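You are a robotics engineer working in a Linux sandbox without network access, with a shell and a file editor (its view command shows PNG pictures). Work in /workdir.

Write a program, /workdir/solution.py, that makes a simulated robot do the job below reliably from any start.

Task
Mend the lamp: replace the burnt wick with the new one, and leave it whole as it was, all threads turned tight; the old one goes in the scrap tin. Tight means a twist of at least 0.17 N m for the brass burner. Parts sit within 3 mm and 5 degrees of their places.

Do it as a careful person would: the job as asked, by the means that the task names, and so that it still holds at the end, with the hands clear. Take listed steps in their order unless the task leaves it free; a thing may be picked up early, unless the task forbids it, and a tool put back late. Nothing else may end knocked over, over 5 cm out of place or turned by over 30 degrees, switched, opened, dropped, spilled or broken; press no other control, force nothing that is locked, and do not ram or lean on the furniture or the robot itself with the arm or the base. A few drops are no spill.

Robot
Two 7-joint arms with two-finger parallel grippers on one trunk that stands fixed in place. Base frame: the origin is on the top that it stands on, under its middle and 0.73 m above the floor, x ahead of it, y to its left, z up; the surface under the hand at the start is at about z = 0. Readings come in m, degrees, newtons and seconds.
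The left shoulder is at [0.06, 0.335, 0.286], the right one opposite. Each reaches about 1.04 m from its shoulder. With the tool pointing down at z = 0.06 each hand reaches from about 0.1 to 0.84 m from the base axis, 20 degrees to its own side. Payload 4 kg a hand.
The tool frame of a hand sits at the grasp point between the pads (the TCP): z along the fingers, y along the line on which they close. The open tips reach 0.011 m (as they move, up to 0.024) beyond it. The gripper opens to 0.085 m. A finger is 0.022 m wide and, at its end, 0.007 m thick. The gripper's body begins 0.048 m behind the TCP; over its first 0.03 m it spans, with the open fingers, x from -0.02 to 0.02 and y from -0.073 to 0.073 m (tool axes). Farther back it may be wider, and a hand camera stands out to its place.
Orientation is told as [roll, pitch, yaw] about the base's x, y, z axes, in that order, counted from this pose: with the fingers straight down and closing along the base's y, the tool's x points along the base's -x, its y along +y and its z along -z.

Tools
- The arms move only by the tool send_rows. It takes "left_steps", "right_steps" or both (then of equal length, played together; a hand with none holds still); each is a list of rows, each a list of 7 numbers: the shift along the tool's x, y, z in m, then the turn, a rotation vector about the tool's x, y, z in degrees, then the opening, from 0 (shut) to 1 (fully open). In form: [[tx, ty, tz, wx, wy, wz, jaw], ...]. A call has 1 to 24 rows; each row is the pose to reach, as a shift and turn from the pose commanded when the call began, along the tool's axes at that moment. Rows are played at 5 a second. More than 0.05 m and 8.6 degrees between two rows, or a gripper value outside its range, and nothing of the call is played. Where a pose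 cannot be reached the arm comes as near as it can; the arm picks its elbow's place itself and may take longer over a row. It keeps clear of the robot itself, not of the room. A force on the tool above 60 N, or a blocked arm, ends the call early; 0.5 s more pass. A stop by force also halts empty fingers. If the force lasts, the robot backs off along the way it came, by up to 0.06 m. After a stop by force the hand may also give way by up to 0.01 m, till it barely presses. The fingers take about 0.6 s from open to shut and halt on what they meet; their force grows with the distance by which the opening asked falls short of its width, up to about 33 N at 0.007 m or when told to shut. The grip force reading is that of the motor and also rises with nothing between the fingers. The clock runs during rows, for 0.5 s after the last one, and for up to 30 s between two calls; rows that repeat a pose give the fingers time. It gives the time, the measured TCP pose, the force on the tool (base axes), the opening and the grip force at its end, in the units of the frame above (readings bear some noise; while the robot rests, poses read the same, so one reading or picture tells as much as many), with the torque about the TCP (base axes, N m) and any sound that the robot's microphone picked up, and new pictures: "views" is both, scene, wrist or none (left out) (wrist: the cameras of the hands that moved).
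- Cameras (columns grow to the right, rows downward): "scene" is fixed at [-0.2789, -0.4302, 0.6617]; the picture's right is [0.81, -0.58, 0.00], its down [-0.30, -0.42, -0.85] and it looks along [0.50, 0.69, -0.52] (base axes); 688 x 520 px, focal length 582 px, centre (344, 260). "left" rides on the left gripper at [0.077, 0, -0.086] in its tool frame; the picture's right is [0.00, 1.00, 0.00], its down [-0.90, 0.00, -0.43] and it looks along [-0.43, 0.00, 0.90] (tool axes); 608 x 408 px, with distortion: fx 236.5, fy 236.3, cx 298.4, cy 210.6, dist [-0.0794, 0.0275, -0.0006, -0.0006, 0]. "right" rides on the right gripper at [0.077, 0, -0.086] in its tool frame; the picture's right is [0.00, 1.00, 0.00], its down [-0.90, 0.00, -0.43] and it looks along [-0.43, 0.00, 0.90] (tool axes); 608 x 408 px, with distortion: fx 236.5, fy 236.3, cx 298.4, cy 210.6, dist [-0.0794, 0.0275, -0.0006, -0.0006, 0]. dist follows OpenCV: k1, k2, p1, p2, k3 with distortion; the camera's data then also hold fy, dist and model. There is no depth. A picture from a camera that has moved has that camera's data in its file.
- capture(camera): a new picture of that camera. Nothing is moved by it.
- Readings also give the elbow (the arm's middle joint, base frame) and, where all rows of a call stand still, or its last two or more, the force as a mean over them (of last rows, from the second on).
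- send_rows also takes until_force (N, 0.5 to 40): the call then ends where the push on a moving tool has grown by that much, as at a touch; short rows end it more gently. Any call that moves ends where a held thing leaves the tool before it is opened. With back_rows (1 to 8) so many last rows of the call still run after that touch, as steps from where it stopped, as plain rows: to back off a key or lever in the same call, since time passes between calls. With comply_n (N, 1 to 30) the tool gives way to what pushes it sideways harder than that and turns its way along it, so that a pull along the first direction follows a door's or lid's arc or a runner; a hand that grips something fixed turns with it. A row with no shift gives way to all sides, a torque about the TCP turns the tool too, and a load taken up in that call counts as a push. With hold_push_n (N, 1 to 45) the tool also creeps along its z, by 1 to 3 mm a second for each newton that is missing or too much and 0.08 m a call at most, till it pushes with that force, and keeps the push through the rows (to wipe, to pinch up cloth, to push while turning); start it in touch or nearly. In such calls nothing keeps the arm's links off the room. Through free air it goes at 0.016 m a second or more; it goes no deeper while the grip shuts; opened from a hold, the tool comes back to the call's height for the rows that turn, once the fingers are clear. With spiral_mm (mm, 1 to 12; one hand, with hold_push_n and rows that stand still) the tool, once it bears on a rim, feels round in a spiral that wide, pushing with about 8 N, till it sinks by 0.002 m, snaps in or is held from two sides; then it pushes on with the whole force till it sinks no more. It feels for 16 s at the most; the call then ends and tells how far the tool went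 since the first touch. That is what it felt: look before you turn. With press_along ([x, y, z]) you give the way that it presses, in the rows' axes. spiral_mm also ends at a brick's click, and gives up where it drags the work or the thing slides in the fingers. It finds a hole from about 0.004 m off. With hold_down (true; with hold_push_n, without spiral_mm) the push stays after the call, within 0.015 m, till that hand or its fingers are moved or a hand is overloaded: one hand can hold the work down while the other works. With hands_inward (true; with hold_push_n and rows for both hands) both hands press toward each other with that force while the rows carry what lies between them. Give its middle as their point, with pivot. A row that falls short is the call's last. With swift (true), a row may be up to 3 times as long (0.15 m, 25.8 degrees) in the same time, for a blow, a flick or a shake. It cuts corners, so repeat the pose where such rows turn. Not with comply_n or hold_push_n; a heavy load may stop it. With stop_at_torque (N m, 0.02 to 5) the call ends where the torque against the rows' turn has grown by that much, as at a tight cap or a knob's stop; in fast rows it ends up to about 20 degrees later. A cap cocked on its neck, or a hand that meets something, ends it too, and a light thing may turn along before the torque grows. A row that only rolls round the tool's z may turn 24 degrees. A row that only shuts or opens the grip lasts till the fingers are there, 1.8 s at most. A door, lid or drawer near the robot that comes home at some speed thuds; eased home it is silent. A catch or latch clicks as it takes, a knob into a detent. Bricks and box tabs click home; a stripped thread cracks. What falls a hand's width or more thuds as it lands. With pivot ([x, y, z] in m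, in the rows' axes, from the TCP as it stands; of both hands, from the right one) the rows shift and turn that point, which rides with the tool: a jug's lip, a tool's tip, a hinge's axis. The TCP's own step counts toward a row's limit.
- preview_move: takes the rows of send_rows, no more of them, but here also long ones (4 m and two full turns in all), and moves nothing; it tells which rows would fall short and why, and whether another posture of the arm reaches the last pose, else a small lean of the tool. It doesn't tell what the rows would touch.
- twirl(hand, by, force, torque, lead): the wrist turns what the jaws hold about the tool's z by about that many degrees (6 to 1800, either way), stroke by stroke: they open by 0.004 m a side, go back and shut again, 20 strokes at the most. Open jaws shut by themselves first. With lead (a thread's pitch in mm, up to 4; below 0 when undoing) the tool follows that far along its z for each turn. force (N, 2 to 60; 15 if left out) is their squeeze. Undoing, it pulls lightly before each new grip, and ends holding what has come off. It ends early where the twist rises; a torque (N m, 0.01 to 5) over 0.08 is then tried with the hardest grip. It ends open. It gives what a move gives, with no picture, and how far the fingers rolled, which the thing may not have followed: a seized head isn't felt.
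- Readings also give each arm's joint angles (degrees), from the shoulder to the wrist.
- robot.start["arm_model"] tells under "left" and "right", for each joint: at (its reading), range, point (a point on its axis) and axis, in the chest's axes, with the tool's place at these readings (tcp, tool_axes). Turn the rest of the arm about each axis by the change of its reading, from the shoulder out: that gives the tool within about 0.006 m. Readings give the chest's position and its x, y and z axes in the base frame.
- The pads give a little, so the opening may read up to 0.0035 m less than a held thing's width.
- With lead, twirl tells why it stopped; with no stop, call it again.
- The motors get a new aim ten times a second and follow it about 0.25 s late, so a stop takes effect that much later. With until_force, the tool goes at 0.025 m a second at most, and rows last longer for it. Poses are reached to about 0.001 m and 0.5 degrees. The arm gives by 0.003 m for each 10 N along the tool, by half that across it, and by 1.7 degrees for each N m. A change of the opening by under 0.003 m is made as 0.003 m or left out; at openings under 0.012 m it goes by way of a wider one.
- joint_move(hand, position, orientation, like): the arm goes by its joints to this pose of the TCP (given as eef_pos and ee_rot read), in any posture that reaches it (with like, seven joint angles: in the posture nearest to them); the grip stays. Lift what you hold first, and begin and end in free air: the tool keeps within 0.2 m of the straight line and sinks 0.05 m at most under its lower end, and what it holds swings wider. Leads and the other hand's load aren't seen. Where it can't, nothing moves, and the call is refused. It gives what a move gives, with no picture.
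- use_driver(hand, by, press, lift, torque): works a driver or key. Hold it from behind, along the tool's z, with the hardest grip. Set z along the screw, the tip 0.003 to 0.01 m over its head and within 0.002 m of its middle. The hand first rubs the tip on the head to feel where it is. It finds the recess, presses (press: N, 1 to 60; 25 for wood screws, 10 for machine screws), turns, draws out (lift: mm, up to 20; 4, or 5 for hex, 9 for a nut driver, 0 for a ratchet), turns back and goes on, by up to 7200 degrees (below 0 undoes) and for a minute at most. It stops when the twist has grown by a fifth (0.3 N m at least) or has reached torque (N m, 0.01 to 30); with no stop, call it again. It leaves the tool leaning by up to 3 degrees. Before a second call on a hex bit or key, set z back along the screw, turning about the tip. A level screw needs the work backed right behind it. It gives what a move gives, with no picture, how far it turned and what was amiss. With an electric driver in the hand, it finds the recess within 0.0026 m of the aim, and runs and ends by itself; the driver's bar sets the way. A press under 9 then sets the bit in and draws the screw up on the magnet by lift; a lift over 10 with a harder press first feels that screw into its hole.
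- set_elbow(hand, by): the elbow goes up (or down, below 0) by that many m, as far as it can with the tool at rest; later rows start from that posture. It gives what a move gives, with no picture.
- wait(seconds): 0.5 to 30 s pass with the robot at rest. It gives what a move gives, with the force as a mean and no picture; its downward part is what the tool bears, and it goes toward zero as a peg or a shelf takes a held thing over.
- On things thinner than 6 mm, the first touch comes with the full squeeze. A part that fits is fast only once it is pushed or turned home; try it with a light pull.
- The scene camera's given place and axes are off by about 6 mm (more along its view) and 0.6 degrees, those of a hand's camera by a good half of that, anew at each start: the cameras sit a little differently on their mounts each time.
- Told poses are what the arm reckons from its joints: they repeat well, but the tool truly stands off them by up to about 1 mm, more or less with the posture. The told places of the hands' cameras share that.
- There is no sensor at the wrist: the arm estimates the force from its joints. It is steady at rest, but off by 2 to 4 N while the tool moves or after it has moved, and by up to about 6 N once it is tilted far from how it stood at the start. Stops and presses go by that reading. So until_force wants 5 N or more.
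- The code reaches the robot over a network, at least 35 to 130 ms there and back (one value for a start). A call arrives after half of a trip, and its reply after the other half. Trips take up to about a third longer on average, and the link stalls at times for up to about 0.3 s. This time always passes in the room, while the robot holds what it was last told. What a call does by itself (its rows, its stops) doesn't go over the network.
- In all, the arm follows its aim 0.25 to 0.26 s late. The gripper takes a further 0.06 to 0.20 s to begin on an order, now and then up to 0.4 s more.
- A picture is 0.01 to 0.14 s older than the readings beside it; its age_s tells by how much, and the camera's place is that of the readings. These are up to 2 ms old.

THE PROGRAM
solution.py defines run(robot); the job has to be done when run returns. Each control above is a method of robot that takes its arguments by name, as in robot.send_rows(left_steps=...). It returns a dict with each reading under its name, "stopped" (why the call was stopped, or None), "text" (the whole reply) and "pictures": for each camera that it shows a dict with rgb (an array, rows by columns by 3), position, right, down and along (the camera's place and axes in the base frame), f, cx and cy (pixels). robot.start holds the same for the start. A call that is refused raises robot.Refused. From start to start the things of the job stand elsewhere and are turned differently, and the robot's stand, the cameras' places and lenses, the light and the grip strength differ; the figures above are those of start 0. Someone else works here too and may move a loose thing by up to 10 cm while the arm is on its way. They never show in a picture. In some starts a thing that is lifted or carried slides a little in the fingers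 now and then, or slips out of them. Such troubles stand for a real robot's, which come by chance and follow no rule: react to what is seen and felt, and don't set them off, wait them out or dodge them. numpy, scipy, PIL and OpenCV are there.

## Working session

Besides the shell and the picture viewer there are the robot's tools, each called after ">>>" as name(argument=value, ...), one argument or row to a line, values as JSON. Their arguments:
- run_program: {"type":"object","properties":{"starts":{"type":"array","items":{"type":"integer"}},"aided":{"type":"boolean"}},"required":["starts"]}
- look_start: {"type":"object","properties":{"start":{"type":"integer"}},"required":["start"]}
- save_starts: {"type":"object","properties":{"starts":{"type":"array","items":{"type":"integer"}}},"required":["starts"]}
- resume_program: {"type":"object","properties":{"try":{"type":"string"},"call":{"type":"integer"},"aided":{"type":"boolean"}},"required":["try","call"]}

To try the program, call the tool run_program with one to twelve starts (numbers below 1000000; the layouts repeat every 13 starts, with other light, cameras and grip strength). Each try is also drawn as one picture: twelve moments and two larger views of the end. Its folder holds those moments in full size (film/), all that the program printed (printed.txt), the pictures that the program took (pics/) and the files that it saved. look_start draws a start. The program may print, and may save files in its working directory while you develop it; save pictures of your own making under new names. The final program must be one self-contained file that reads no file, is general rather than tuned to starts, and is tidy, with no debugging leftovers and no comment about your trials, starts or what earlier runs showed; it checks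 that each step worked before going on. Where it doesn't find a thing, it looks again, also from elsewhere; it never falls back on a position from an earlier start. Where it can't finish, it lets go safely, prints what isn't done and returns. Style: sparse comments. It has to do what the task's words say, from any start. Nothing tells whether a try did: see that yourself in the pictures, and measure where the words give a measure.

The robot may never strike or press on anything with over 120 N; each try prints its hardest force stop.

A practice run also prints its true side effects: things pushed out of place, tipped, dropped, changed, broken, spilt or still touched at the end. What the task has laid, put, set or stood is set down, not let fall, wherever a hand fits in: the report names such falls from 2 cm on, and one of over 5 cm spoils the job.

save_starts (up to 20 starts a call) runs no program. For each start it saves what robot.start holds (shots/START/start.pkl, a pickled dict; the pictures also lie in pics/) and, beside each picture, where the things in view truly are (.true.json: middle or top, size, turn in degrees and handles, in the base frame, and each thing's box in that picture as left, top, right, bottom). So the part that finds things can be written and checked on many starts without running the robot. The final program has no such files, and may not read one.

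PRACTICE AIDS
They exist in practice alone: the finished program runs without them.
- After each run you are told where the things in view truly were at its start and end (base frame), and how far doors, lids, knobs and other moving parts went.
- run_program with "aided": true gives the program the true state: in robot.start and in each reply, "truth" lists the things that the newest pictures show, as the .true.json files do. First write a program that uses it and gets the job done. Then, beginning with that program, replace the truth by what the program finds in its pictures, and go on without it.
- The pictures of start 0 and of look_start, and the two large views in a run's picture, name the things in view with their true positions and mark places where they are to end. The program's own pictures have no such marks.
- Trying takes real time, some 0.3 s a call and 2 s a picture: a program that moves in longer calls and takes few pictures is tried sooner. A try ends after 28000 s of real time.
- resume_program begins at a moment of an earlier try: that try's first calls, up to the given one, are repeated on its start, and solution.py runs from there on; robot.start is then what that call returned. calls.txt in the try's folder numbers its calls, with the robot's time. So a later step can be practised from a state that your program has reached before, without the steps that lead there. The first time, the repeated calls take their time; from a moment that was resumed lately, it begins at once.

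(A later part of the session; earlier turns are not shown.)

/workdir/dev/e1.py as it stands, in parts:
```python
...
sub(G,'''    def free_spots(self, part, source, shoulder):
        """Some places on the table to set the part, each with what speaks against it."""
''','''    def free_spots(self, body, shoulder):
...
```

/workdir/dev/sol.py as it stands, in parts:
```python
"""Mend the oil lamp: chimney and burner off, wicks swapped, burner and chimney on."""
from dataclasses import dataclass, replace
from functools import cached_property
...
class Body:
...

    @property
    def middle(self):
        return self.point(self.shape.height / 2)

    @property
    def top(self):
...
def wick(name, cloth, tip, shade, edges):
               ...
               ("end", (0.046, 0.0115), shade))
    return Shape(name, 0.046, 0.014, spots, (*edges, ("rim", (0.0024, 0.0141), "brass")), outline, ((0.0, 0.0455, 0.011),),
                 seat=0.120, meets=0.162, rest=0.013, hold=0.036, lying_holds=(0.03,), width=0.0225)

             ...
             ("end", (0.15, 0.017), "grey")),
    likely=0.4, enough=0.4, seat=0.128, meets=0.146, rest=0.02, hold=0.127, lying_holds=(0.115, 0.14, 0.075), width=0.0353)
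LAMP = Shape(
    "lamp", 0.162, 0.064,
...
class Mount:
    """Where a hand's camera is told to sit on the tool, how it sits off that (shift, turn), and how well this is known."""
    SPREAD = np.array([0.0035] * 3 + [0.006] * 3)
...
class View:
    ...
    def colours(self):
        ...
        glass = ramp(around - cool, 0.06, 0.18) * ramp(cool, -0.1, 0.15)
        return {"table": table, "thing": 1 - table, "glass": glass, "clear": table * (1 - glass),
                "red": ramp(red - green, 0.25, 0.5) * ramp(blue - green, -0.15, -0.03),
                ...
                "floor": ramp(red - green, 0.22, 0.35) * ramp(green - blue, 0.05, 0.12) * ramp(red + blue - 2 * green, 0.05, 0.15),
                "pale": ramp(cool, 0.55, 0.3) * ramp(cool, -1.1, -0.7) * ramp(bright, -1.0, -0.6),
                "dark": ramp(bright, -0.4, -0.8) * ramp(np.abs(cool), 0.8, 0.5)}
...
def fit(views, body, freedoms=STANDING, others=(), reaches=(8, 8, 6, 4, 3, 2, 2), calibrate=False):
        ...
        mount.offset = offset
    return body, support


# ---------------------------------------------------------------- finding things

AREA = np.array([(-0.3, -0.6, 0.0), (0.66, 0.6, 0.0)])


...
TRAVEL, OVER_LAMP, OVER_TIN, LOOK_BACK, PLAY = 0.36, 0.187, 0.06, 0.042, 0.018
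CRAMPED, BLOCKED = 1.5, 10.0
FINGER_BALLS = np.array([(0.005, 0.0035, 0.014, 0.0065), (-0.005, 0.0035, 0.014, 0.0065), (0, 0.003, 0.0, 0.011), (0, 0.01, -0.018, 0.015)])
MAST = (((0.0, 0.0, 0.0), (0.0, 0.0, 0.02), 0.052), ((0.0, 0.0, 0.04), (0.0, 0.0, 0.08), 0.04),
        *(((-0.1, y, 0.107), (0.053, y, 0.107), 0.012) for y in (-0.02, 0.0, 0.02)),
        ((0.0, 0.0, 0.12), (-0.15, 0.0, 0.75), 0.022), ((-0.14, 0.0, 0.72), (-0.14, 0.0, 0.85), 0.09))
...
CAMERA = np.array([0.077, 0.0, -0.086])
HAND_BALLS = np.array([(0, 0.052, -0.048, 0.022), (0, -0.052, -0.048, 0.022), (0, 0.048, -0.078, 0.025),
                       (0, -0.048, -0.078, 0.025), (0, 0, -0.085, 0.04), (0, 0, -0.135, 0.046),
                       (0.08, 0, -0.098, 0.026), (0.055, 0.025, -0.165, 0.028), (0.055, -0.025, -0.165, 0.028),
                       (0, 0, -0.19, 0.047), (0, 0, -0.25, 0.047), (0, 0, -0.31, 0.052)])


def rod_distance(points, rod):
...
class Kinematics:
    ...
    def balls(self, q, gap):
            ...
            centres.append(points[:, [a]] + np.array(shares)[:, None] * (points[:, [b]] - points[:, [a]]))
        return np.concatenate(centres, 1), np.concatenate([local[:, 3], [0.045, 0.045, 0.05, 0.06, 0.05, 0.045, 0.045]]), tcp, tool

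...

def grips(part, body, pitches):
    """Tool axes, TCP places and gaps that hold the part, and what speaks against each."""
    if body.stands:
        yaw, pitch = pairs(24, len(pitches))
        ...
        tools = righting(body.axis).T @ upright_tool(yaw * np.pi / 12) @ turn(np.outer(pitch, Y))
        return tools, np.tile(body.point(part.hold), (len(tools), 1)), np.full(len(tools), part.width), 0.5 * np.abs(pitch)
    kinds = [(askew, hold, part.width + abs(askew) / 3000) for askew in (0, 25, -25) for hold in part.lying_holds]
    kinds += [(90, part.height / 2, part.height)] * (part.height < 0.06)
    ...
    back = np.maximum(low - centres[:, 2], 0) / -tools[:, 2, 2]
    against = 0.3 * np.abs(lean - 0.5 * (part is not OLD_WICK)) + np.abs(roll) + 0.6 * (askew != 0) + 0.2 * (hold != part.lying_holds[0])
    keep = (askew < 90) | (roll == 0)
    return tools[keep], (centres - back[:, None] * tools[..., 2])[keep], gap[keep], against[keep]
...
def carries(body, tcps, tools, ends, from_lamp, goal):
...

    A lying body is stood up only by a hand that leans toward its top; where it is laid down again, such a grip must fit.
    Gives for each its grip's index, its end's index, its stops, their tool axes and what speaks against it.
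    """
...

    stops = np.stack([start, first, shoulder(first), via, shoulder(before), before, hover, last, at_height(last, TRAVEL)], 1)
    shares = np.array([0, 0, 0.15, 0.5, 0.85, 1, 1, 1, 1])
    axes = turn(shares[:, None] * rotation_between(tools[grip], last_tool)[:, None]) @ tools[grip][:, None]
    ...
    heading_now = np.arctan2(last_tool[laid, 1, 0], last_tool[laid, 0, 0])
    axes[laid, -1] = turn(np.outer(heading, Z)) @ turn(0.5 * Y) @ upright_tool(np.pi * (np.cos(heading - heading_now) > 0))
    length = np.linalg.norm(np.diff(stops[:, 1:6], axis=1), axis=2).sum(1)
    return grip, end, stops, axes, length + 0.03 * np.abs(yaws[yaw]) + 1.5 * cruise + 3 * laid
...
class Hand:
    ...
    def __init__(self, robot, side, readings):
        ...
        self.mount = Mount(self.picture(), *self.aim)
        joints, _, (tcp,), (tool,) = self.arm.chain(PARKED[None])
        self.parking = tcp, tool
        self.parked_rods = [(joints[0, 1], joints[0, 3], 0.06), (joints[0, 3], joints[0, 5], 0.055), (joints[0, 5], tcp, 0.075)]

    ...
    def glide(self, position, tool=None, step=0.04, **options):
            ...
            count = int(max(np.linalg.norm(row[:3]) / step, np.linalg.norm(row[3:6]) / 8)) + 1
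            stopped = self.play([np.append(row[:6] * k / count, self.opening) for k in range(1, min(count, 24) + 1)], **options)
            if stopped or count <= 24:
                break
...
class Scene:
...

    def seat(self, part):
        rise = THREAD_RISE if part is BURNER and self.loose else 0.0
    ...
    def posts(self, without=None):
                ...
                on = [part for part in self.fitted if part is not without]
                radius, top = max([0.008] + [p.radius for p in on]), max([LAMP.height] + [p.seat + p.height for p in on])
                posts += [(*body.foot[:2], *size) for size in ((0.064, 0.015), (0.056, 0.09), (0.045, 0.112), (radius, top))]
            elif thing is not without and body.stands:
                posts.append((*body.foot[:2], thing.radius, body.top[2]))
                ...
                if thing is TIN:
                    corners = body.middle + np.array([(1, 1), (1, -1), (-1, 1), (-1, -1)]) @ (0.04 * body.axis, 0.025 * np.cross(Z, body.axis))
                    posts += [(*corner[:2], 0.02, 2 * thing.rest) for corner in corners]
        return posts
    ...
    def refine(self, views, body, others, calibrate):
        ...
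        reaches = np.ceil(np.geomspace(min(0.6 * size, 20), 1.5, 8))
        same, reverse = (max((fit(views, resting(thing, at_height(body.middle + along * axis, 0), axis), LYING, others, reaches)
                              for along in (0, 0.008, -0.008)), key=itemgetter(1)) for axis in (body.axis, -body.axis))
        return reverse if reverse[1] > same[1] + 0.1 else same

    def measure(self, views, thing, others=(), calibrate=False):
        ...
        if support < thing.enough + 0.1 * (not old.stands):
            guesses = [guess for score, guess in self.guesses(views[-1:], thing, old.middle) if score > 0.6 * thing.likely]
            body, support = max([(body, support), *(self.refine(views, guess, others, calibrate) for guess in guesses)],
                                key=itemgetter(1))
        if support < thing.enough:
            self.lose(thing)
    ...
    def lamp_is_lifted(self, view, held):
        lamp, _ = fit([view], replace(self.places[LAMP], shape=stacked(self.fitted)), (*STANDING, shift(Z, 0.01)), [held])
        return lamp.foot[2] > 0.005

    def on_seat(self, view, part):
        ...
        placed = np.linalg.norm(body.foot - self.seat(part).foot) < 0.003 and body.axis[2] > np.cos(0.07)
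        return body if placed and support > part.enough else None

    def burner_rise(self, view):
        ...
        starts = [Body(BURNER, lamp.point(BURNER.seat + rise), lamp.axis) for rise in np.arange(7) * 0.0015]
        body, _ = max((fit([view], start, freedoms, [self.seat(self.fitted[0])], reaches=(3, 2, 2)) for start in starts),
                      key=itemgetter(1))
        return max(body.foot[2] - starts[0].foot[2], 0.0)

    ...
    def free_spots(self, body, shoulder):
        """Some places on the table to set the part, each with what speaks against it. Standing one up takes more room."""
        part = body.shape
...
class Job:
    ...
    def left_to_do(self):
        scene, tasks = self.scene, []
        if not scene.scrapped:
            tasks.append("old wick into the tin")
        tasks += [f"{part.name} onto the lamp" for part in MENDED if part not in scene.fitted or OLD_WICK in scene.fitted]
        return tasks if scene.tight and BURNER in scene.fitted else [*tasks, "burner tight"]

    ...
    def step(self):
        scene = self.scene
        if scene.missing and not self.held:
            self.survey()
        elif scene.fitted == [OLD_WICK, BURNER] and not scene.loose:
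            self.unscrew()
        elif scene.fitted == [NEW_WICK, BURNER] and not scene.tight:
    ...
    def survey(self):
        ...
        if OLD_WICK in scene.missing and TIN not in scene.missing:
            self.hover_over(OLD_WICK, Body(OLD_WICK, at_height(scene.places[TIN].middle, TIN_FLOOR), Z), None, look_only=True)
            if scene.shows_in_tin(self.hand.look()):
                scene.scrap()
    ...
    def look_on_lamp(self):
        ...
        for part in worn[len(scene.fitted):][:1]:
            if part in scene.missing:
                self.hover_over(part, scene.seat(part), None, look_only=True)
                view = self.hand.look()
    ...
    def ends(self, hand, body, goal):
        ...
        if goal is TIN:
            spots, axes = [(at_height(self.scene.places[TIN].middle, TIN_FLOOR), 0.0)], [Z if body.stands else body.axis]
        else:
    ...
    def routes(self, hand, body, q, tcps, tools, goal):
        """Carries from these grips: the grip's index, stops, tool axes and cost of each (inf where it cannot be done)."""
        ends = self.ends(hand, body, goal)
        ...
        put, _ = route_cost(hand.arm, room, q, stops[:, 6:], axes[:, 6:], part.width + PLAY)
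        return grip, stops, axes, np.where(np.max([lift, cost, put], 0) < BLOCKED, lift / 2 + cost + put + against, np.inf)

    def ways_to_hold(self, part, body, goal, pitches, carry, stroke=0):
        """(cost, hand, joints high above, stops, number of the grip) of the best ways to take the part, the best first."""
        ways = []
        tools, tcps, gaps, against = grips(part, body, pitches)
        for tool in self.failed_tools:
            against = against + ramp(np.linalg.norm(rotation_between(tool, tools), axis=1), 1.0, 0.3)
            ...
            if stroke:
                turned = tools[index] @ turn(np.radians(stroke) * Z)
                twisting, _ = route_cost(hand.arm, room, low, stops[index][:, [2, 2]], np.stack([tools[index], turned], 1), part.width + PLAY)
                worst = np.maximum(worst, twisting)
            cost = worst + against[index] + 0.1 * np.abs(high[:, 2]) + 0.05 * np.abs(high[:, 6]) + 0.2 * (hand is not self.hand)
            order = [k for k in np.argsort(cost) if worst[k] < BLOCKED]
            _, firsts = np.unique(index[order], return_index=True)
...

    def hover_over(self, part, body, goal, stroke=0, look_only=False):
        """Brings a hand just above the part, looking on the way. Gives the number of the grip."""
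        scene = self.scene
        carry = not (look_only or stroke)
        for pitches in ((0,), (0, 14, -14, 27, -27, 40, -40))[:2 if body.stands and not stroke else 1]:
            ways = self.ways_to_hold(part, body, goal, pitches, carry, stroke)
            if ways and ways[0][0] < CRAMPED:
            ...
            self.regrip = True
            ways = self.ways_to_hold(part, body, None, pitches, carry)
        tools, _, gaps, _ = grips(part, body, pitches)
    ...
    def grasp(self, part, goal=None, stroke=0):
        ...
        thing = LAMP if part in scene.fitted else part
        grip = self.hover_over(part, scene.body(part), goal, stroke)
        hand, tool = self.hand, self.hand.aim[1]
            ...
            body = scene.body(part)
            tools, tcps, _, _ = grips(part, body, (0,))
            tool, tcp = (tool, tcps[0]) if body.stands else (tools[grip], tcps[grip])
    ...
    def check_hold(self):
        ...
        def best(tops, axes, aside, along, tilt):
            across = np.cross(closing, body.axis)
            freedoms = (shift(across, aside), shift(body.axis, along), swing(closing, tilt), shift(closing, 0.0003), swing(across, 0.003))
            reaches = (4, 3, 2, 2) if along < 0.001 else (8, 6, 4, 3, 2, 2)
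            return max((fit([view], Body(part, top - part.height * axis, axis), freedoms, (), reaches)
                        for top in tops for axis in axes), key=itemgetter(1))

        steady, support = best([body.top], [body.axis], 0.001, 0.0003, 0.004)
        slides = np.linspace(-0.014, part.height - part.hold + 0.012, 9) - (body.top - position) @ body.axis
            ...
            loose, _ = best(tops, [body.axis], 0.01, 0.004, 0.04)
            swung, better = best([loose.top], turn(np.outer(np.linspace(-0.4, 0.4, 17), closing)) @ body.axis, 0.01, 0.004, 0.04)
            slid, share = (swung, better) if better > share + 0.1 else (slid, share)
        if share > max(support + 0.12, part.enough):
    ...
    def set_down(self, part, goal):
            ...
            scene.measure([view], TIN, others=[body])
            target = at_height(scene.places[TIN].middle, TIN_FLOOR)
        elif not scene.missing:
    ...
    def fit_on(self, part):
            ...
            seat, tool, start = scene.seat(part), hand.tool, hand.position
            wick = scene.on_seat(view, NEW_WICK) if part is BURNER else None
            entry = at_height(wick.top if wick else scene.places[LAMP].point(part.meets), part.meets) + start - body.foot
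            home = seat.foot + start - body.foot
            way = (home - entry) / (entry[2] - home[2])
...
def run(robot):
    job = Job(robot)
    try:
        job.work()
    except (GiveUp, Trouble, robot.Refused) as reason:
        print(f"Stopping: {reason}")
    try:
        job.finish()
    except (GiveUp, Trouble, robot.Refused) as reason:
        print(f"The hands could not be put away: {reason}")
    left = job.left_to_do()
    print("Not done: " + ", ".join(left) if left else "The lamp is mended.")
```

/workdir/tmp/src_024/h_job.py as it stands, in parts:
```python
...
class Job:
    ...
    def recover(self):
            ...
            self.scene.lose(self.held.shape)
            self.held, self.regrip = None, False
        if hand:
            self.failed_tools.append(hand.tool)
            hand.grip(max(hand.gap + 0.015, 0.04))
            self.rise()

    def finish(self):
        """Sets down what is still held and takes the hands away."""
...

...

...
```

```bash
cd /workdir && (OMP_NUM_THREADS=1 timeout 2400 python3 dev/mc2.py 70 2 > tmp/mc2_2.txt 2>&1 &) ; sleep 5; cat > dev/e3.py <<'E'
from ed import *
# shapes
sub(B,'''    return Shape(name, 0.046, 0.014, spots, (*edges, ("rim", (0.0024, 0.0141), "brass")), outline, ((0.0, 0.0455, 0.011),),
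                 seat''','''    edges = (*edges, ("rim", (0.0024, 0.0141), "brass"))
    return Shape(name, 0.046, 0.014, spots, edges, outline, solids=((0.0, 0.0455, 0.011),),
                 seat''')
sub(B,"    likely=0.4, enough=0.4, seat=0.128, meets=0.146, rest=0.02, hold=0.127, lying_holds=(0.115, 0.14, 0.075), width=0.0353)",
"    likely=0.4, enough=0.4, seat=0.128, meets=0.146, rest=0.02,\n    hold=0.127, lying_holds=(0.115, 0.14, 0.075), width=0.0353)")
# pictures
sub(C,'''"""Where a hand's camera is told to sit on the tool, how it sits off that (shift, turn), and how well this is known."""''',
'''"""Where a hand's camera is told to sit, how it sits off that (shift, turn), and how well this is known."""''')
sub(C,'''        return {"table": table,''','''        warm, yellow = red - green, green - blue
        return {"table": table, "thing": 1 - table, "glass": glass, "clear": table * (1 - glass),
                "red": ramp(warm, 0.25, 0.5) * ramp(yellow, 0.15, 0.03),
                "brass": ramp(yellow, 0.2, 0.4) * ramp(warm, -0.05, 0.05) * ramp(warm - yellow, 0.25, 0.1),
                "floor": ramp(warm, 0.22, 0.35) * ramp(yellow, 0.05, 0.12) * ramp(warm - yellow, 0.05, 0.15),
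''','''                "pale": ramp''')
# planning
sub(E,"FINGER_BALLS = np.array([(0.005, 0.0035, 0.014, 0.0065), (-0.005, 0.0035, 0.014, 0.0065), (0, 0.003, 0.0, 0.011), (0, 0.01, -0.018, 0.015)])\n","")
sub(E,"HAND_BALLS = np","FINGER_BALLS = np.array([(0.005, 0.0035, 0.014, 0.0065), (-0.005, 0.0035, 0.014, 0.0065),\n                         (0, 0.003, 0.0, 0.011), (0, 0.01, -0.018, 0.015)])\nHAND_BALLS = np")
sub(E,"(0, 0, -0.31, 0.052)])\n","(0, 0, -0.31, 0.052)])\nARM_RADII = (0.045, 0.045, 0.05, 0.06, 0.05, 0.045, 0.045)\n")
sub(E,"np.concatenate([local[:, 3], [0.045, 0.045, 0.05, 0.06, 0.05, 0.045, 0.045]])","np.append(local[:, 3], ARM_RADII)")
sub(E,"        return tools, np.tile(body.point(part.hold), (len(tools), 1)), np.full(len(tools), part.width), 0.5 * np.abs(pitch)\n",
"        tcps = np.tile(body.point(part.hold), (len(tools), 1))\n        return tools, tcps, np.full(len(tools), part.width), 0.5 * np.abs(pitch)\n")
sub(E,"    against = 0.3 * np.abs(lean - 0.5 * (part is not OLD_WICK)) + np.abs(roll) + 0.6 * (askew != 0) + 0.2 * (hold != part.lying_holds[0])\n",
"    best_lean = 0.0 if part is OLD_WICK else STANDING_UP\n    against = 0.3 * np.abs(lean - best_lean) + np.abs(roll) + 0.6 * (askew != 0) + 0.2 * (hold != part.lying_holds[0])\n")
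sub(E,"CRAMPED, BLOCKED = 1.5, 10.0\n","CRAMPED, BLOCKED = 1.5, 10.0\nSTANDING_UP = 0.5  # the lean of a grip that can stand a lying part up\n")
sub(E,"    A lying body is stood up only by a hand that leans toward its top; where it is laid down again, such a grip must fit.\n",
"    A lying body is stood up by a hand that leans toward its top; where it is laid down again, such a grip must fit.\n")
sub(E,"    stops = np.stack([start, first, shoulder(first), via, shoulder(before), before, hover, last, at_height(last, TRAVEL)], 1)\n",
"    away = at_height(last, TRAVEL)\n    stops = np.stack([start, first, shoulder(first), via, shoulder(before), before, hover, last, away], 1)\n")
sub(E,"    axes[laid, -1] = turn(np.outer(heading, Z)) @ turn(0.5 * Y) @ upright_tool(np.pi * (np.cos(heading - heading_now) > 0))\n",
"    flip = np.cos(heading - heading_now) > 0\n    axes[laid, -1] = turn(np.outer(heading, Z)) @ turn(STANDING_UP * Y) @ upright_tool(flip * np.pi)\n")
# hands
sub(F,'''        joints, _, (tcp,), (tool,) = self.arm.chain(PARKED[None])
''','''        (joints,), _, (tcp,), (tool,) = self.arm.chain(PARKED[None])
''')
sub(F,"[(joints[0, 1], joints[0, 3], 0.06), (joints[0, 3], joints[0, 5], 0.055), (joints[0, 5], tcp, 0.075)]","[(joints[1], joints[3], 0.06), (joints[3], joints[5], 0.055), (joints[5], tcp, 0.075)]")
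sub(F,"            stopped = self.play([np.append(row[:6] * k / count, self.opening) for k in range(1, min(count, 24) + 1)], **options)\n",
"            rows = [np.append(row[:6] * k / count, self.opening) for k in range(1, min(count, 24) + 1)]\n            stopped = self.play(rows, **options)\n")
# scene
sub(G,'''                radius, top = max([0.008]''','''                radius = max((part.radius for part in on), default=0.008)
                top = max((part.seat + part.height for part in on), default=0.0)
                sizes = ((0.064, 0.015), (0.056, 0.09), (0.045, 0.112), (radius, max(top, LAMP.height)))
                posts += [(*body.foot[:2], *size) for size in sizes]
''','''            elif thing is not without and body.stands''')
sub(G,'''                    corners = body.middle + np''','''                    halves = 0.04 * body.axis, 0.025 * np.cross(Z, body.axis)
                    corners = body.middle + np.array([(1, 1), (1, -1), (-1, 1), (-1, -1)]) @ halves
''','''                    posts += [(*corner''')
sub(G,'''        same, reverse = (max(''','''        spots = at_height(body.middle + np.outer((0, 0.008, -0.008), body.axis), 0)
        same, reverse = (best_fit(views, [resting(thing, spot, axis) for spot in spots], LYING, others, reaches)
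                         for axis in (body.axis, -body.axis))
''','''        return reverse if''')
sub(G,'''            guesses = [guess for score''','''            fits = [self.refine(views, guess, others, calibrate)
                    for score, guess in self.guesses(views[-1:], thing, old.middle) if score > 0.6 * thing.likely]
            body, support = max([(body, support), *fits], key=itemgetter(1))
''','''        if support < thing.enough:''')
sub(G,'''        lamp, _ = fit([view], replace(self.places[LAMP], shape=stacked(self.fitted)), (*STANDING, shift(Z, 0.01)), [held])
''','''        standing = replace(self.places[LAMP], shape=stacked(self.fitted))
        lamp, _ = fit([view], standing, (*STANDING, shift(Z, 0.01)), [held])
''')
sub(G,'''        body, _ = max((fit([view], start, freedoms''','''        body, _ = best_fit([view], starts, freedoms, [self.seat(self.fitted[0])], reaches=(3, 2, 2))
''','''        return max(body.foot[2]''')
sub(G,"placed and support > part.enough else","placed and support > 0.39 else")
sub(G,'''"""Some places on the table to set the part, each with what speaks against it. Standing one up takes more room."""''','''"""Some places on the table to set the part, each with what speaks against it."""''')
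sub(C,'''    return body, support

''','''    return body, support


def best_fit(views, starts, freedoms, others, reaches):
    return max((fit(views, start, freedoms, others, reaches) for start in starts), key=itemgetter(1))

''')
# job
sub(H,'''        scene, tasks = self.scene, []
        if not scene.scrapped:
            tasks.append("old wick into the tin")
        tasks += [f"{part.name} onto the lamp" for part in MENDED if part not in scene.fitted or OLD_WICK in scene.fitted]
''','''        scene = self.scene
        done = [] if OLD_WICK in scene.fitted else scene.fitted
        tasks = [] if scene.scrapped else ["old wick into the tin"]
        tasks += [f"{part.name} onto the lamp" for part in MENDED if part not in done]
''')
sub(H,'''            self.hover_over(OLD_WICK, Body(OLD_WICK, at_height(scene.places[TIN].middle, TIN_FLOOR), Z), None, look_only=True)
''','''            self.hover_over(resting(OLD_WICK, scene.tin_floor, Z), look_only=True)
''')
sub(G,'''    def seat(self, part):''','''    @property
    def tin_floor(self):
        return at_height(self.places[TIN].middle, TIN_FLOOR)

    def seat(self, part):''')
sub(H,"spots, axes = [(at_height(self.scene.places[TIN].middle, TIN_FLOOR), 0.0)], [Z","spots, axes = [(self.scene.tin_floor, 0.0)], [Z")
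sub(H,"target = at_height(scene.places[TIN].middle, TIN_FLOOR)","target = scene.tin_floor")
sub(H,"            if part in scene.missing:\n                self.hover_over(part, scene.seat(part), None, look_only=True)","            if part in scene.missing and part not in scene.places:\n                self.hover_over(scene.seat(part), look_only=True)")
sub(H,'''"""Carries from these grips: the grip's index, stops, tool axes and cost of each (inf where it cannot be done)."""''','''"""Carries from these grips: the grip's index, stops, tool axes and cost (inf if blocked) of each."""''')
sub(H,"        return grip, stops, axes, np.where(np.max([lift, cost, put], 0) < BLOCKED, lift / 2 + cost + put + against, np.inf)\n",
"        against[np.max([lift, cost, put], 0) >= BLOCKED] = np.inf\n        return grip, stops, axes, lift / 2 + cost + put + against\n")
sub(H,'''    def ways_to_hold(self, part, body, goal, pitches, carry, stroke=0):
        """(cost, hand, joints high above, stops, number of the grip) of the best ways to take the part, the best first."""
        ways = []
        tools, tcps, gaps, against = grips(part, body, pitches)
''','''    def ways_to_hold(self, body, goal, pitches, carry, stroke=0):
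        """(cost, hand, joints high above, stops, number of the grip) of ways to take the part, the best first."""
        part, ways = body.shape, []
        tools, tcps, gaps, against = grips(body, pitches)
''')
sub(H,'''                turned = tools[index] @ turn(np.radians(stroke) * Z)
                twisting, _ = route_cost(hand.arm, room, low, stops[index][:, [2, 2]], np.stack([tools[index], turned], 1), part.width + PLAY)
''','''                turning = np.stack([tools[index], tools[index] @ turn(np.radians(stroke) * Z)], 1)
                twisting, _ = route_cost(hand.arm, room, low, stops[index][:, [2, 2]], turning, part.width + PLAY)
''')
sub(H,"            cost = worst + against[index] + 0.1 * np.abs(high[:, 2]) + 0.05 * np.abs(high[:, 6]) + 0.2 * (hand is not self.hand)\n",
"            cost = worst + against[index] + np.abs(high[:, [2, 6]]) @ (0.1, 0.05) + 0.2 * (hand is not self.hand)\n")
sub(H,'''    def hover_over(self, part, body, goal, stroke=0, look_only=False):
        """Brings a hand just above the part, looking on the way. Gives the number of the grip."""
        scene = self.scene
''','''    def hover_over(self, body, goal=None, stroke=0, look_only=False):
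        """Brings a hand just above the part, looking on the way. Gives the number of the grip."""
        scene, part = self.scene, body.shape
''')
sub(H,"self.ways_to_hold(part, body, goal, pitches, carry, stroke)","self.ways_to_hold(body, goal, pitches, carry, stroke)")
sub(H,"self.ways_to_hold(part, body, None, pitches, carry)","self.ways_to_hold(body, None, pitches, carry)")
sub(H,"grips(part, body, pitches)","grips(body, pitches)")
sub(H,"grips(part, body, (0,))","grips(body, (0,))")
sub(H,"self.hover_over(part, scene.body(part), goal, stroke)","self.hover_over(scene.body(part), goal, stroke)")
sub(E,'''def grips(part, body, pitches):
    """Tool axes, TCP places and gaps that hold the part, and what speaks against each."""
''','''def grips(body, pitches):
    """Tool axes, TCP places and gaps that hold the part, and what speaks against each."""
    part = body.shape
''')
sub(H,'''            freedoms = (shift(across, aside)''','''            freedoms = (shift(across, aside), shift(body.axis, along), swing(closing, tilt),
                        shift(closing, 0.0003), swing(across, 0.003))
            starts = [Body(part, top - part.height * axis, axis) for top in tops for axis in axes]
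            return best_fit([view], starts, freedoms, (), (4, 3, 2, 2) if along < 0.001 else (8, 6, 4, 3, 2, 2))

''','''        steady, support = best(''')
sub(H,"            swung, better = best([loose.top], turn(np.outer(np.linspace(-0.4, 0.4, 17), closing)) @ body.axis, 0.01, 0.004, 0.04)\n",
"            axes = turn(np.outer(np.linspace(-0.4, 0.4, 17), closing)) @ body.axis\n            swung, better = best([loose.top], axes, 0.01, 0.004, 0.04)\n")
sub(H,'''            wick = scene.on_seat(view, NEW_WICK) if part is BURNER else None
            entry = at_height(wick.top if wick else scene.places[LAMP].point(part.meets), part.meets) + start - body.foot
''','''            guide = scene.on_seat(view, NEW_WICK) if part is BURNER else None
            mouth = guide.top if guide else scene.places[LAMP].point(part.meets)
            entry = at_height(mouth, part.meets) + start - body.foot
''')
sub(H,'''    job = Job(robot)
''','''    job = Job(robot)
    for stage in (job.work, job.finish):
        try:
            stage()
        except Exception as reason:  # whatever went wrong, the hands are still put away
            print(f"Stopping: {reason}")
''','''    left = job.left_to_do()''')
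E
python3 dev/e3.py && python3 build.py && awk 'length>120 {print FILENAME":"FNR": "$0}' src/*.py | cut -c5-; python3 dev/unused.py; python3 -c "import sys; sys.path.insert(0,'dev'); import sol"; cat tmp/mc2_1.txt | tail -n +9
```

```text
unused def run
64 L [ 0.24 -0.09] W [0.18 0.11] T [0.26 0.28] 0.7 u0.0 0.8 1.9 0.4 0.5 t0.0 0.4
56 L [0.01 0.18] W [0.28 0.2 ] T [0.2  0.11] 0.9 u0.8 1.3 1.2 1.2 1.4 t1.1 1.1
```

```bash
cd /workdir && cat > dev/e4.py <<'E'
from ed import *
sub(H,'''            self.held, self.regrip = None, False
        if hand:''','''        if hand:
            self.failed_tools.append(hand.tool)
            self.let_go()

    def let_go(self):
        self.held, self.regrip = None, False
        self.hand.grip(max(self.hand.gap + 0.015, 0.04))
        self.rise()

    def finish(self):
        """Sets down what is still held and takes the hands away."""
        if self.held:
            with suppress(Trouble, GiveUp):
                self.place(None)
        if self.held:
            self.hand.feel(self.hand.level(0.02))
        if self.hand:
            self.let_go()
        self.take_turn(None)

''','''    # ---- getting about''')
sub(A,"from dataclasses import","from contextlib import suppress\nfrom dataclasses import")
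E
python3 dev/e4.py && sed -n 62,105p src/h_job.py; grep -n "regrip" src/h_job.py; cat tmp/mc2_2.txt
```

```text
        self.draw_in()
        for _ in range(40):
            if not self.left_to_do():
                return
            try:
                self.step()
            except Trouble as trouble:
                print(f"Trying again: {trouble}")
                self.recover()
        raise GiveUp("too many attempts")

    def recover(self):
        hand = self.hand
        if self.held:
            hand.grip(0)
            if hand.gap > self.held.shape.width / 2:
                self.regrip |= abs(hand.gap - self.held.shape.width) > 0.003
                return
            self.scene.lose(self.held.shape)
        if hand:
            self.failed_tools.append(hand.tool)
            self.let_go()

    def let_go(self):
        self.held, self.regrip = None, False
        self.hand.grip(max(self.hand.gap + 0.015, 0.04))
        self.rise()

    def finish(self):
        """Sets down what is still held and takes the hands away."""
        if self.held:
            with suppress(Trouble, GiveUp):
                self.place(None)
        if self.held:
            self.hand.feel(self.hand.level(0.02))
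        if self.hand:
            self.let_go()
        self.take_turn(None)

    # ---- getting about

    def room(self, hand, without=None):
        other, = (other for other in self.hands if other is not hand)
        rods = [PEDESTALS[hand.side], PEDESTALS[other.side], *MAST, *other.parked_rods]
18:        self.regrip = False
57:                    self.regrip = True
58:                self.pick(part, None if self.regrip else goal)
59:            self.place(None if self.regrip or scene.missing else goal)
78:                self.regrip |= abs(hand.gap - self.held.shape.width) > 0.003
86:        self.held, self.regrip = None, False
256:            self.regrip = True
429:        self.regrip |= part is not OLD_WICK and (position - body.foot) @ body.axis > part.hold + 0.01
443:            self.regrip = True
454:        if goal and self.regrip:
464:        self.regrip, self.failed_tools = False, []
514:            if self.regrip:
535:        self.regrip = True
63 L [ 0.07 -0.18] W [ 0.25 -0.2 ] T [0.17 0.  ] 1.0 u0.4 1.1 1.1 0.9 0.9 t0.4 0.7
```

```bash
cd /workdir && python3 build.py dev/trace.py && cp -r src tmp/src_025 && cat tmp/mc2_2.txt | wc -l
```

```text
1
```

>>> run_program(
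  starts=[65,66,67,68,69,70,71,72,73,74,75,76],
)

```text
start 65: the program ran to its end; ended at 553 s after 320 calls; force stops 0; side effects: none; picture: runs/025_start65/film.png
truly, at the start (base frame, m): oil lamp base middle [0.122, 0.166, 0.081], turned -65.0 degrees; new wick middle [0.242, 0.047, 0.023], turned 43.0 degrees; glass chimney middle [0.122, 0.166, 0.203], turned -65.0 degrees; brass burner middle [0.122, 0.166, 0.135], turned -65.0 degrees; paraffin scrap top [0.193, -0.07, 0.004], turned -56.0 degrees; lamp leaflet middle [0.454, 0.275, 0.133], turned -99.0 degrees
truly, at the end (base frame, m): oil lamp base middle [0.122, 0.166, 0.081], turned -67.0 degrees; new wick middle [0.121, 0.167, 0.143], turned 126.0 degrees; glass chimney middle [0.122, 0.167, 0.203], turned -20.0 degrees; brass burner middle [0.122, 0.166, 0.135], turned 168.0 degrees; burnt wick middle [0.192, -0.069, 0.027], turned -65.0 degrees; paraffin scrap top [0.193, -0.07, 0.004], turned -56.0 degrees
The lamp is mended.
clock 553 calls 320 cpu 45

start 66: the program ran to its end; ended at 580 s after 341 calls; force stops 0; side effects: none; picture: runs/025_start66/film.png
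truly, at the start (base frame, m): oil lamp base middle [0.245, 0.257, 0.081], turned -136.0 degrees; new wick middle [0.128, 0.081, 0.023], turned 145.0 degrees; glass chimney middle [0.245, 0.257, 0.203], turned -136.0 degrees; brass burner middle [0.245, 0.257, 0.135], turned -136.0 degrees; burnt wick middle [0.245, 0.257, 0.143], turned -136.0 degrees; paraffin scrap top [0.054, 0.191, 0.004], turned -69.0 degrees; lamp leaflet middle [0.342, 0.64, 0.133], turned -109.0 degrees
truly, at the end (base frame, m): oil lamp base middle [0.245, 0.256, 0.081], turned -142.0 degrees; new wick middle [0.245, 0.256, 0.143], turned 4.0 degrees; glass chimney middle [0.245, 0.256, 0.203], turned -51.0 degrees; brass burner middle [0.245, 0.256, 0.135], turned 14.0 degrees; burnt wick middle [0.05, 0.197, 0.027], turned -95.0 degrees; paraffin scrap top [0.054, 0.191, 0.004], turned -69.0 degrees
The lamp is mended.
clock 580 calls 341 cpu 49

start 67: the program ran to its end; ended at 561 s after 330 calls; force stops 0; side effects: none; picture: runs/025_start67/film.png
truly, at the start (base frame, m): oil lamp base middle [0.13, 0.139, 0.081], turned -127.0 degrees; new wick middle [0.169, -0.094, 0.023], turned -83.0 degrees; glass chimney middle [0.13, 0.139, 0.203], turned -127.0 degrees; brass burner middle [0.13, 0.139, 0.135], turned -127.0 degrees; burnt wick middle [0.13, 0.139, 0.143], turned -127.0 degrees; paraffin scrap top [0.135, -0.2, 0.004], turned -96.0 degrees; lamp leaflet middle [0.448, 0.289, 0.133], turned -105.0 degrees
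truly, at the end (base frame, m): oil lamp base middle [0.13, 0.139, 0.081], turned -127.0 degrees; new wick middle [0.13, 0.138, 0.143], turned -168.0 degrees; glass chimney middle [0.13, 0.139, 0.203], turned -88.0 degrees; brass burner middle [0.13, 0.139, 0.135], turned 42.0 degrees; burnt wick middle [0.134, -0.201, 0.027], turned 3.0 degrees; paraffin scrap top [0.135, -0.2, 0.004], turned -96.0 degrees
The lamp is mended.
clock 561 calls 330 cpu 50

start 68: the program ran to its end; ended at 559 s after 338 calls; force stops 0; side effects: none; picture: runs/025_start68/film.png
truly, at the start (base frame, m): oil lamp base middle [0.172, 0.213, 0.081], turned -99.0 degrees; glass chimney middle [0.172, 0.213, 0.203], turned -99.0 degrees; brass burner middle [0.172, 0.213, 0.135], turned -99.0 degrees; burnt wick middle [0.172, 0.213, 0.143], turned -99.0 degrees; paraffin scrap top [0.135, -0.2, 0.004], turned -96.0 degrees; lamp leaflet middle [0.439, 0.427, 0.133], turned -95.0 degrees
truly, at the end (base frame, m): oil lamp base middle [0.172, 0.213, 0.081], turned -99.0 degrees; new wick middle [0.172, 0.214, 0.143], turned -140.0 degrees; glass chimney middle [0.172, 0.213, 0.203], turned -90.0 degrees; brass burner middle [0.172, 0.213, 0.135], turned 82.0 degrees; burnt wick middle [0.134, -0.201, 0.027], turned 40.0 degrees; paraffin scrap top [0.135, -0.2, 0.004], turned -96.0 degrees
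The lamp is mended.
clock 559 calls 338 cpu 45

start 69: the program ran to its end; ended at 690 s after 405 calls; force stops 0; side effects: none; picture: runs/025_start69/film.png
truly, at the start (base frame, m): oil lamp base middle [0.151, 0.041, 0.081], turned 136.0 degrees; new wick middle [0.039, 0.216, 0.023], turned -168.0 degrees; glass chimney middle [0.151, 0.041, 0.203], turned 136.0 degrees; brass burner middle [0.151, 0.041, 0.135], turned 136.0 degrees; burnt wick middle [0.151, 0.041, 0.143], turned 136.0 degrees; paraffin scrap top [0.226, 0.296, 0.004], turned -112.0 degrees
truly, at the end (base frame, m): oil lamp base middle [0.152, 0.041, 0.081], turned 136.0 degrees; new wick middle [0.151, 0.041, 0.143], turned -168.0 degrees; glass chimney middle [0.151, 0.04, 0.203], turned 145.0 degrees; brass burner middle [0.152, 0.041, 0.135], turned 71.0 degrees; burnt wick middle [0.226, 0.296, 0.027], turned 138.0 degrees; paraffin scrap top [0.226, 0.296, 0.004], turned -112.0 degrees
Trying again: stopped in row 1 (right hand): the held thing left the tool; the commanded pose is now the measured one
Trying again: the burner does not come off
The lamp is mended.
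clock 690 calls 405 cpu 60

start 70: the program ran to its end; ended at 592 s after 353 calls; force stops 0; side effects: none; picture: runs/025_start70/film.png
truly, at the start (base frame, m): oil lamp base middle [0.176, 0.165, 0.081], turned -95.0 degrees; new wick middle [0.161, 0.056, 0.023], turned -25.0 degrees; glass chimney middle [0.176, 0.165, 0.203], turned -95.0 degrees; brass burner middle [0.176, 0.165, 0.135], turned -95.0 degrees; burnt wick middle [0.176, 0.165, 0.143], turned -95.0 degrees; paraffin scrap top [0.135, -0.1, 0.004], turned -96.0 degrees; lamp leaflet middle [0.41, 0.438, 0.133], turned -77.0 degrees; scrap tin middle [0.135, -0.1, 0.013], turned -96.0 degrees
truly, at the end (base frame, m): oil lamp base middle [0.176, 0.165, 0.081], turned -102.0 degrees; new wick middle [0.177, 0.165, 0.143], turned -167.0 degrees; glass chimney middle [0.177, 0.165, 0.203], turned -9.0 degrees; brass burner middle [0.176, 0.165, 0.135], turned -98.0 degrees; burnt wick middle [0.136, -0.099, 0.027], turned -95.0 degrees; paraffin scrap top [0.135, -0.1, 0.004], turned -96.0 degrees
The lamp is mended.
clock 592 calls 353 cpu 48

start 71: the program ran to its end; ended at 584 s after 328 calls; force stops 0; side effects: none; picture: runs/025_start71/film.png
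truly, at the start (base frame, m): oil lamp base middle [0.019, -0.15, 0.081], turned 45.0 degrees; new wick middle [0.147, -0.03, 0.023], turned -10.0 degrees; glass chimney middle [0.019, -0.15, 0.203], turned 45.0 degrees; brass burner middle [0.019, -0.15, 0.135], turned 45.0 degrees; burnt wick middle [0.019, -0.15, 0.143], turned 45.0 degrees; paraffin scrap top [0.015, 0.15, 0.004], turned 84.0 degrees
truly, at the end (base frame, m): oil lamp base middle [0.019, -0.15, 0.081], turned 45.0 degrees; new wick middle [0.019, -0.15, 0.143], turned -145.0 degrees; glass chimney middle [0.019, -0.15, 0.203], turned 45.0 degrees; brass burner middle [0.019, -0.15, 0.135], turned -147.0 degrees; burnt wick middle [0.015, 0.15, 0.027], turned 5.0 degrees; paraffin scrap top [0.015, 0.15, 0.004], turned 84.0 degrees
The lamp is mended.
clock 584 calls 328 cpu 48

start 72: the program ran to its end; ended at 588 s after 335 calls; force stops 0; side effects: none; picture: runs/025_start72/film.png
truly, at the start (base frame, m): oil lamp base middle [0.208, 0.181, 0.081], turned -126.0 degrees; new wick middle [0.016, 0.131, 0.023], turned -67.0 degrees; glass chimney middle [0.208, 0.181, 0.203], turned -126.0 degrees; brass burner middle [0.208, 0.181, 0.135], turned -126.0 degrees; burnt wick middle [0.208, 0.181, 0.143], turned -126.0 degrees; paraffin scrap top [0.135, -0.1, 0.004], turned -96.0 degrees; lamp leaflet middle [0.304, 0.513, 0.133], turned -76.0 degrees
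truly, at the end (base frame, m): oil lamp base middle [0.208, 0.182, 0.081], turned -127.0 degrees; new wick middle [0.208, 0.182, 0.143], turned -68.0 degrees; glass chimney middle [0.208, 0.182, 0.203], turned -86.0 degrees; brass burner middle [0.208, 0.182, 0.135], turned 86.0 degrees; burnt wick middle [0.135, -0.1, 0.027], turned 9.0 degrees; paraffin scrap top [0.135, -0.1, 0.004], turned -96.0 degrees
The lamp is mended.
clock 588 calls 335 cpu 52

start 73: the program ran to its end; ended at 667 s after 379 calls; force stops 0; side effects: none; picture: runs/025_start73/film.png
truly, at the start (base frame, m): oil lamp base middle [0.142, 0.189, 0.081], turned -93.0 degrees; new wick middle [0.084, 0.009, 0.023], turned 12.0 degrees; glass chimney middle [0.142, 0.189, 0.203], turned -93.0 degrees; brass burner middle [0.142, 0.189, 0.135], turned -93.0 degrees; burnt wick middle [0.142, 0.189, 0.143], turned -93.0 degrees; paraffin scrap top [0.135, -0.1, 0.004], turned -96.0 degrees; lamp leaflet middle [0.453, 0.419, 0.133], turned -105.0 degrees
truly, at the end (base frame, m): oil lamp base middle [0.143, 0.189, 0.081], turned -98.0 degrees; new wick middle [0.143, 0.189, 0.143], turned 10.0 degrees; glass chimney middle [0.143, 0.189, 0.203], turned -91.0 degrees; brass burner middle [0.143, 0.189, 0.135], turned -20.0 degrees; burnt wick middle [0.135, -0.099, 0.027], turned -100.0 degrees; paraffin scrap top [0.135, -0.1, 0.004], turned -96.0 degrees
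The lamp is mended.
clock 667 calls 379 cpu 48

start 74: the program ran to its end; ended at 550 s after 330 calls; force stops 0; side effects: none; picture: runs/025_start74/film.png
truly, at the start (base frame, m): oil lamp base middle [0.153, 0.079, 0.081], turned -129.0 degrees; new wick middle [0.048, -0.164, 0.023], turned -17.0 degrees; glass chimney middle [0.153, 0.079, 0.203], turned -129.0 degrees; brass burner middle [0.153, 0.079, 0.135], turned -129.0 degrees; burnt wick middle [0.153, 0.079, 0.143], turned -129.0 degrees; paraffin scrap top [0.178, -0.177, 0.004], turned -6.0 degrees; lamp leaflet middle [0.458, 0.259, 0.133], turned -84.0 degrees
truly, at the end (base frame, m): oil lamp base middle [0.152, 0.08, 0.081], turned -141.0 degrees; new wick middle [0.151, 0.079, 0.143], turned -41.0 degrees; glass chimney middle [0.151, 0.08, 0.203], turned -89.0 degrees; brass burner middle [0.152, 0.08, 0.135], turned 21.0 degrees; burnt wick middle [0.177, -0.177, 0.027], turned -129.0 degrees; paraffin scrap top [0.178, -0.177, 0.004], turned -6.0 degrees
The lamp is mended.
clock 550 calls 330 cpu 44

start 75: the program ran to its end; ended at 572 s after 355 calls; force stops 0; side effects: none; picture: runs/025_start75/film.png
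truly, at the start (base frame, m): oil lamp base middle [0.328, -0.057, 0.081], turned -85.0 degrees; new wick middle [0.158, -0.121, 0.023], turned -114.0 degrees; glass chimney middle [0.328, -0.057, 0.203], turned -85.0 degrees; brass burner middle [0.328, -0.057, 0.135], turned -85.0 degrees; burnt wick middle [0.328, -0.057, 0.143], turned -85.0 degrees; paraffin scrap top [0.02, -0.17, 0.004], turned 73.0 degrees
truly, at the end (base frame, m): oil lamp base middle [0.329, -0.057, 0.081], turned -92.0 degrees; new wick middle [0.328, -0.057, 0.143], turned -79.0 degrees; glass chimney middle [0.328, -0.057, 0.203], turned -85.0 degrees; brass burner middle [0.329, -0.057, 0.135], turned 58.0 degrees; burnt wick middle [0.02, -0.17, 0.027], turned -125.0 degrees; paraffin scrap top [0.02, -0.17, 0.004], turned 73.0 degrees
The lamp is mended.
clock 572 calls 355 cpu 51

start 76: the program ran to its end; ended at 567 s after 330 calls; force stops 0; side effects: none; picture: runs/025_start76/film.png
truly, at the start (base frame, m): oil lamp base middle [0.135, 0.187, 0.081], turned -68.0 degrees; new wick middle [0.208, -0.036, 0.023], turned -48.0 degrees; glass chimney middle [0.135, 0.187, 0.203], turned -68.0 degrees; brass burner middle [0.135, 0.187, 0.135], turned -68.0 degrees; burnt wick middle [0.135, 0.187, 0.143], turned -68.0 degrees; paraffin scrap top [0.135, -0.2, 0.004], turned -96.0 degrees; lamp leaflet middle [0.379, 0.278, 0.133], turned -76.0 degrees
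truly, at the end (base frame, m): oil lamp base middle [0.134, 0.187, 0.081], turned -73.0 degrees; new wick middle [0.134, 0.188, 0.143], turned -26.0 degrees; glass chimney middle [0.134, 0.188, 0.203], turned -64.0 degrees; brass burner middle [0.134, 0.187, 0.135], turned 89.0 degrees; burnt wick middle [0.135, -0.2, 0.027], turned 68.0 degrees; paraffin scrap top [0.135, -0.2, 0.004], turned -96.0 degrees
The lamp is mended.
clock 567 calls 330 cpu 51
```

```bash
cd /workdir && python3 dev/twist.py runs/025_*; wc -l tmp/mc2_2.txt; grep -c . tmp/mc2_2.txt; grep "X\|r\b\|r>\|Err\|Give" tmp/mc2_2.txt; awk '{m=0; for(i=NF-7;i<=NF;i++){v=$i; gsub(/[ut]/,"",v); if(v+0>m)m=v+0}; if(m>3) print}' tmp/mc2_2.txt
```

```text
025_start65 turned 722 twists [0.15, 0.0, 0.21, 0.48] rises [2.0, 1.6, 1.2, 0.6, 0.2, 0.0, 0.0]
025_start66 turned 728 twists [0.05, 0.05, 0.02, 0.46] rises [2.0, 1.5, 1.1, 0.6, 0.1, 0.0]
025_start67 turned 717 twists [0.05, 0.03, 0.02, 0.31] rises [2.2, 1.6, 1.2, 0.8, 0.4, 0.0]
025_start68 turned 704 twists [-0.01, 0.24, 0.04, 0.39] rises [2.1, 1.7, 1.5, 1.5, 0.9, 0.4, 0.0, 0.1]
025_start69 turned 713 twists [0.03, 0.04, 0.07, 0.32] rises [2.1, 1.7, 1.1, 0.7, 0.2, 0.0]
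025_start70 turned 727 twists [0.02, 0.09, -0.02, 0.48] rises [2.3, 1.9, 1.3, 0.9, 0.3, 0.1]
025_start71 turned 718 twists [-0.06, -0.03, 0.0, 0.37] rises [2.0, 1.5, 1.1, 0.5, 0.1, 0.0]
025_start72 turned 722 twists [-0.01, -0.02, 0.02, 0.42] rises [2.3, 1.9, 1.3, 1.2, 0.4, 0.1]
025_start73 turned 725 twists [0.03, -0.03, 0.04, 0.49] rises [2.4, 1.9, 1.6, 1.0, 0.5, 0.1, 0.0]
025_start74 turned 731 twists [-0.06, 0.01, 0.08, 0.36] rises [2.1, 1.6, 1.2, 0.7, 0.2, 0.0]
025_start75 turned 743 twists [-0.02, -0.04, 0.2, 0.47] rises [2.0, 1.7, 1.2, 0.7, 0.3, 0.0, 0.0]
025_start76 turned 727 twists [0.0, 0.03, 0.22, 0.57] rises [2.3, 1.5, 1.2, 0.7, 0.3, 0.0, 0.0]
37 tmp/mc2_2.txt
37
```

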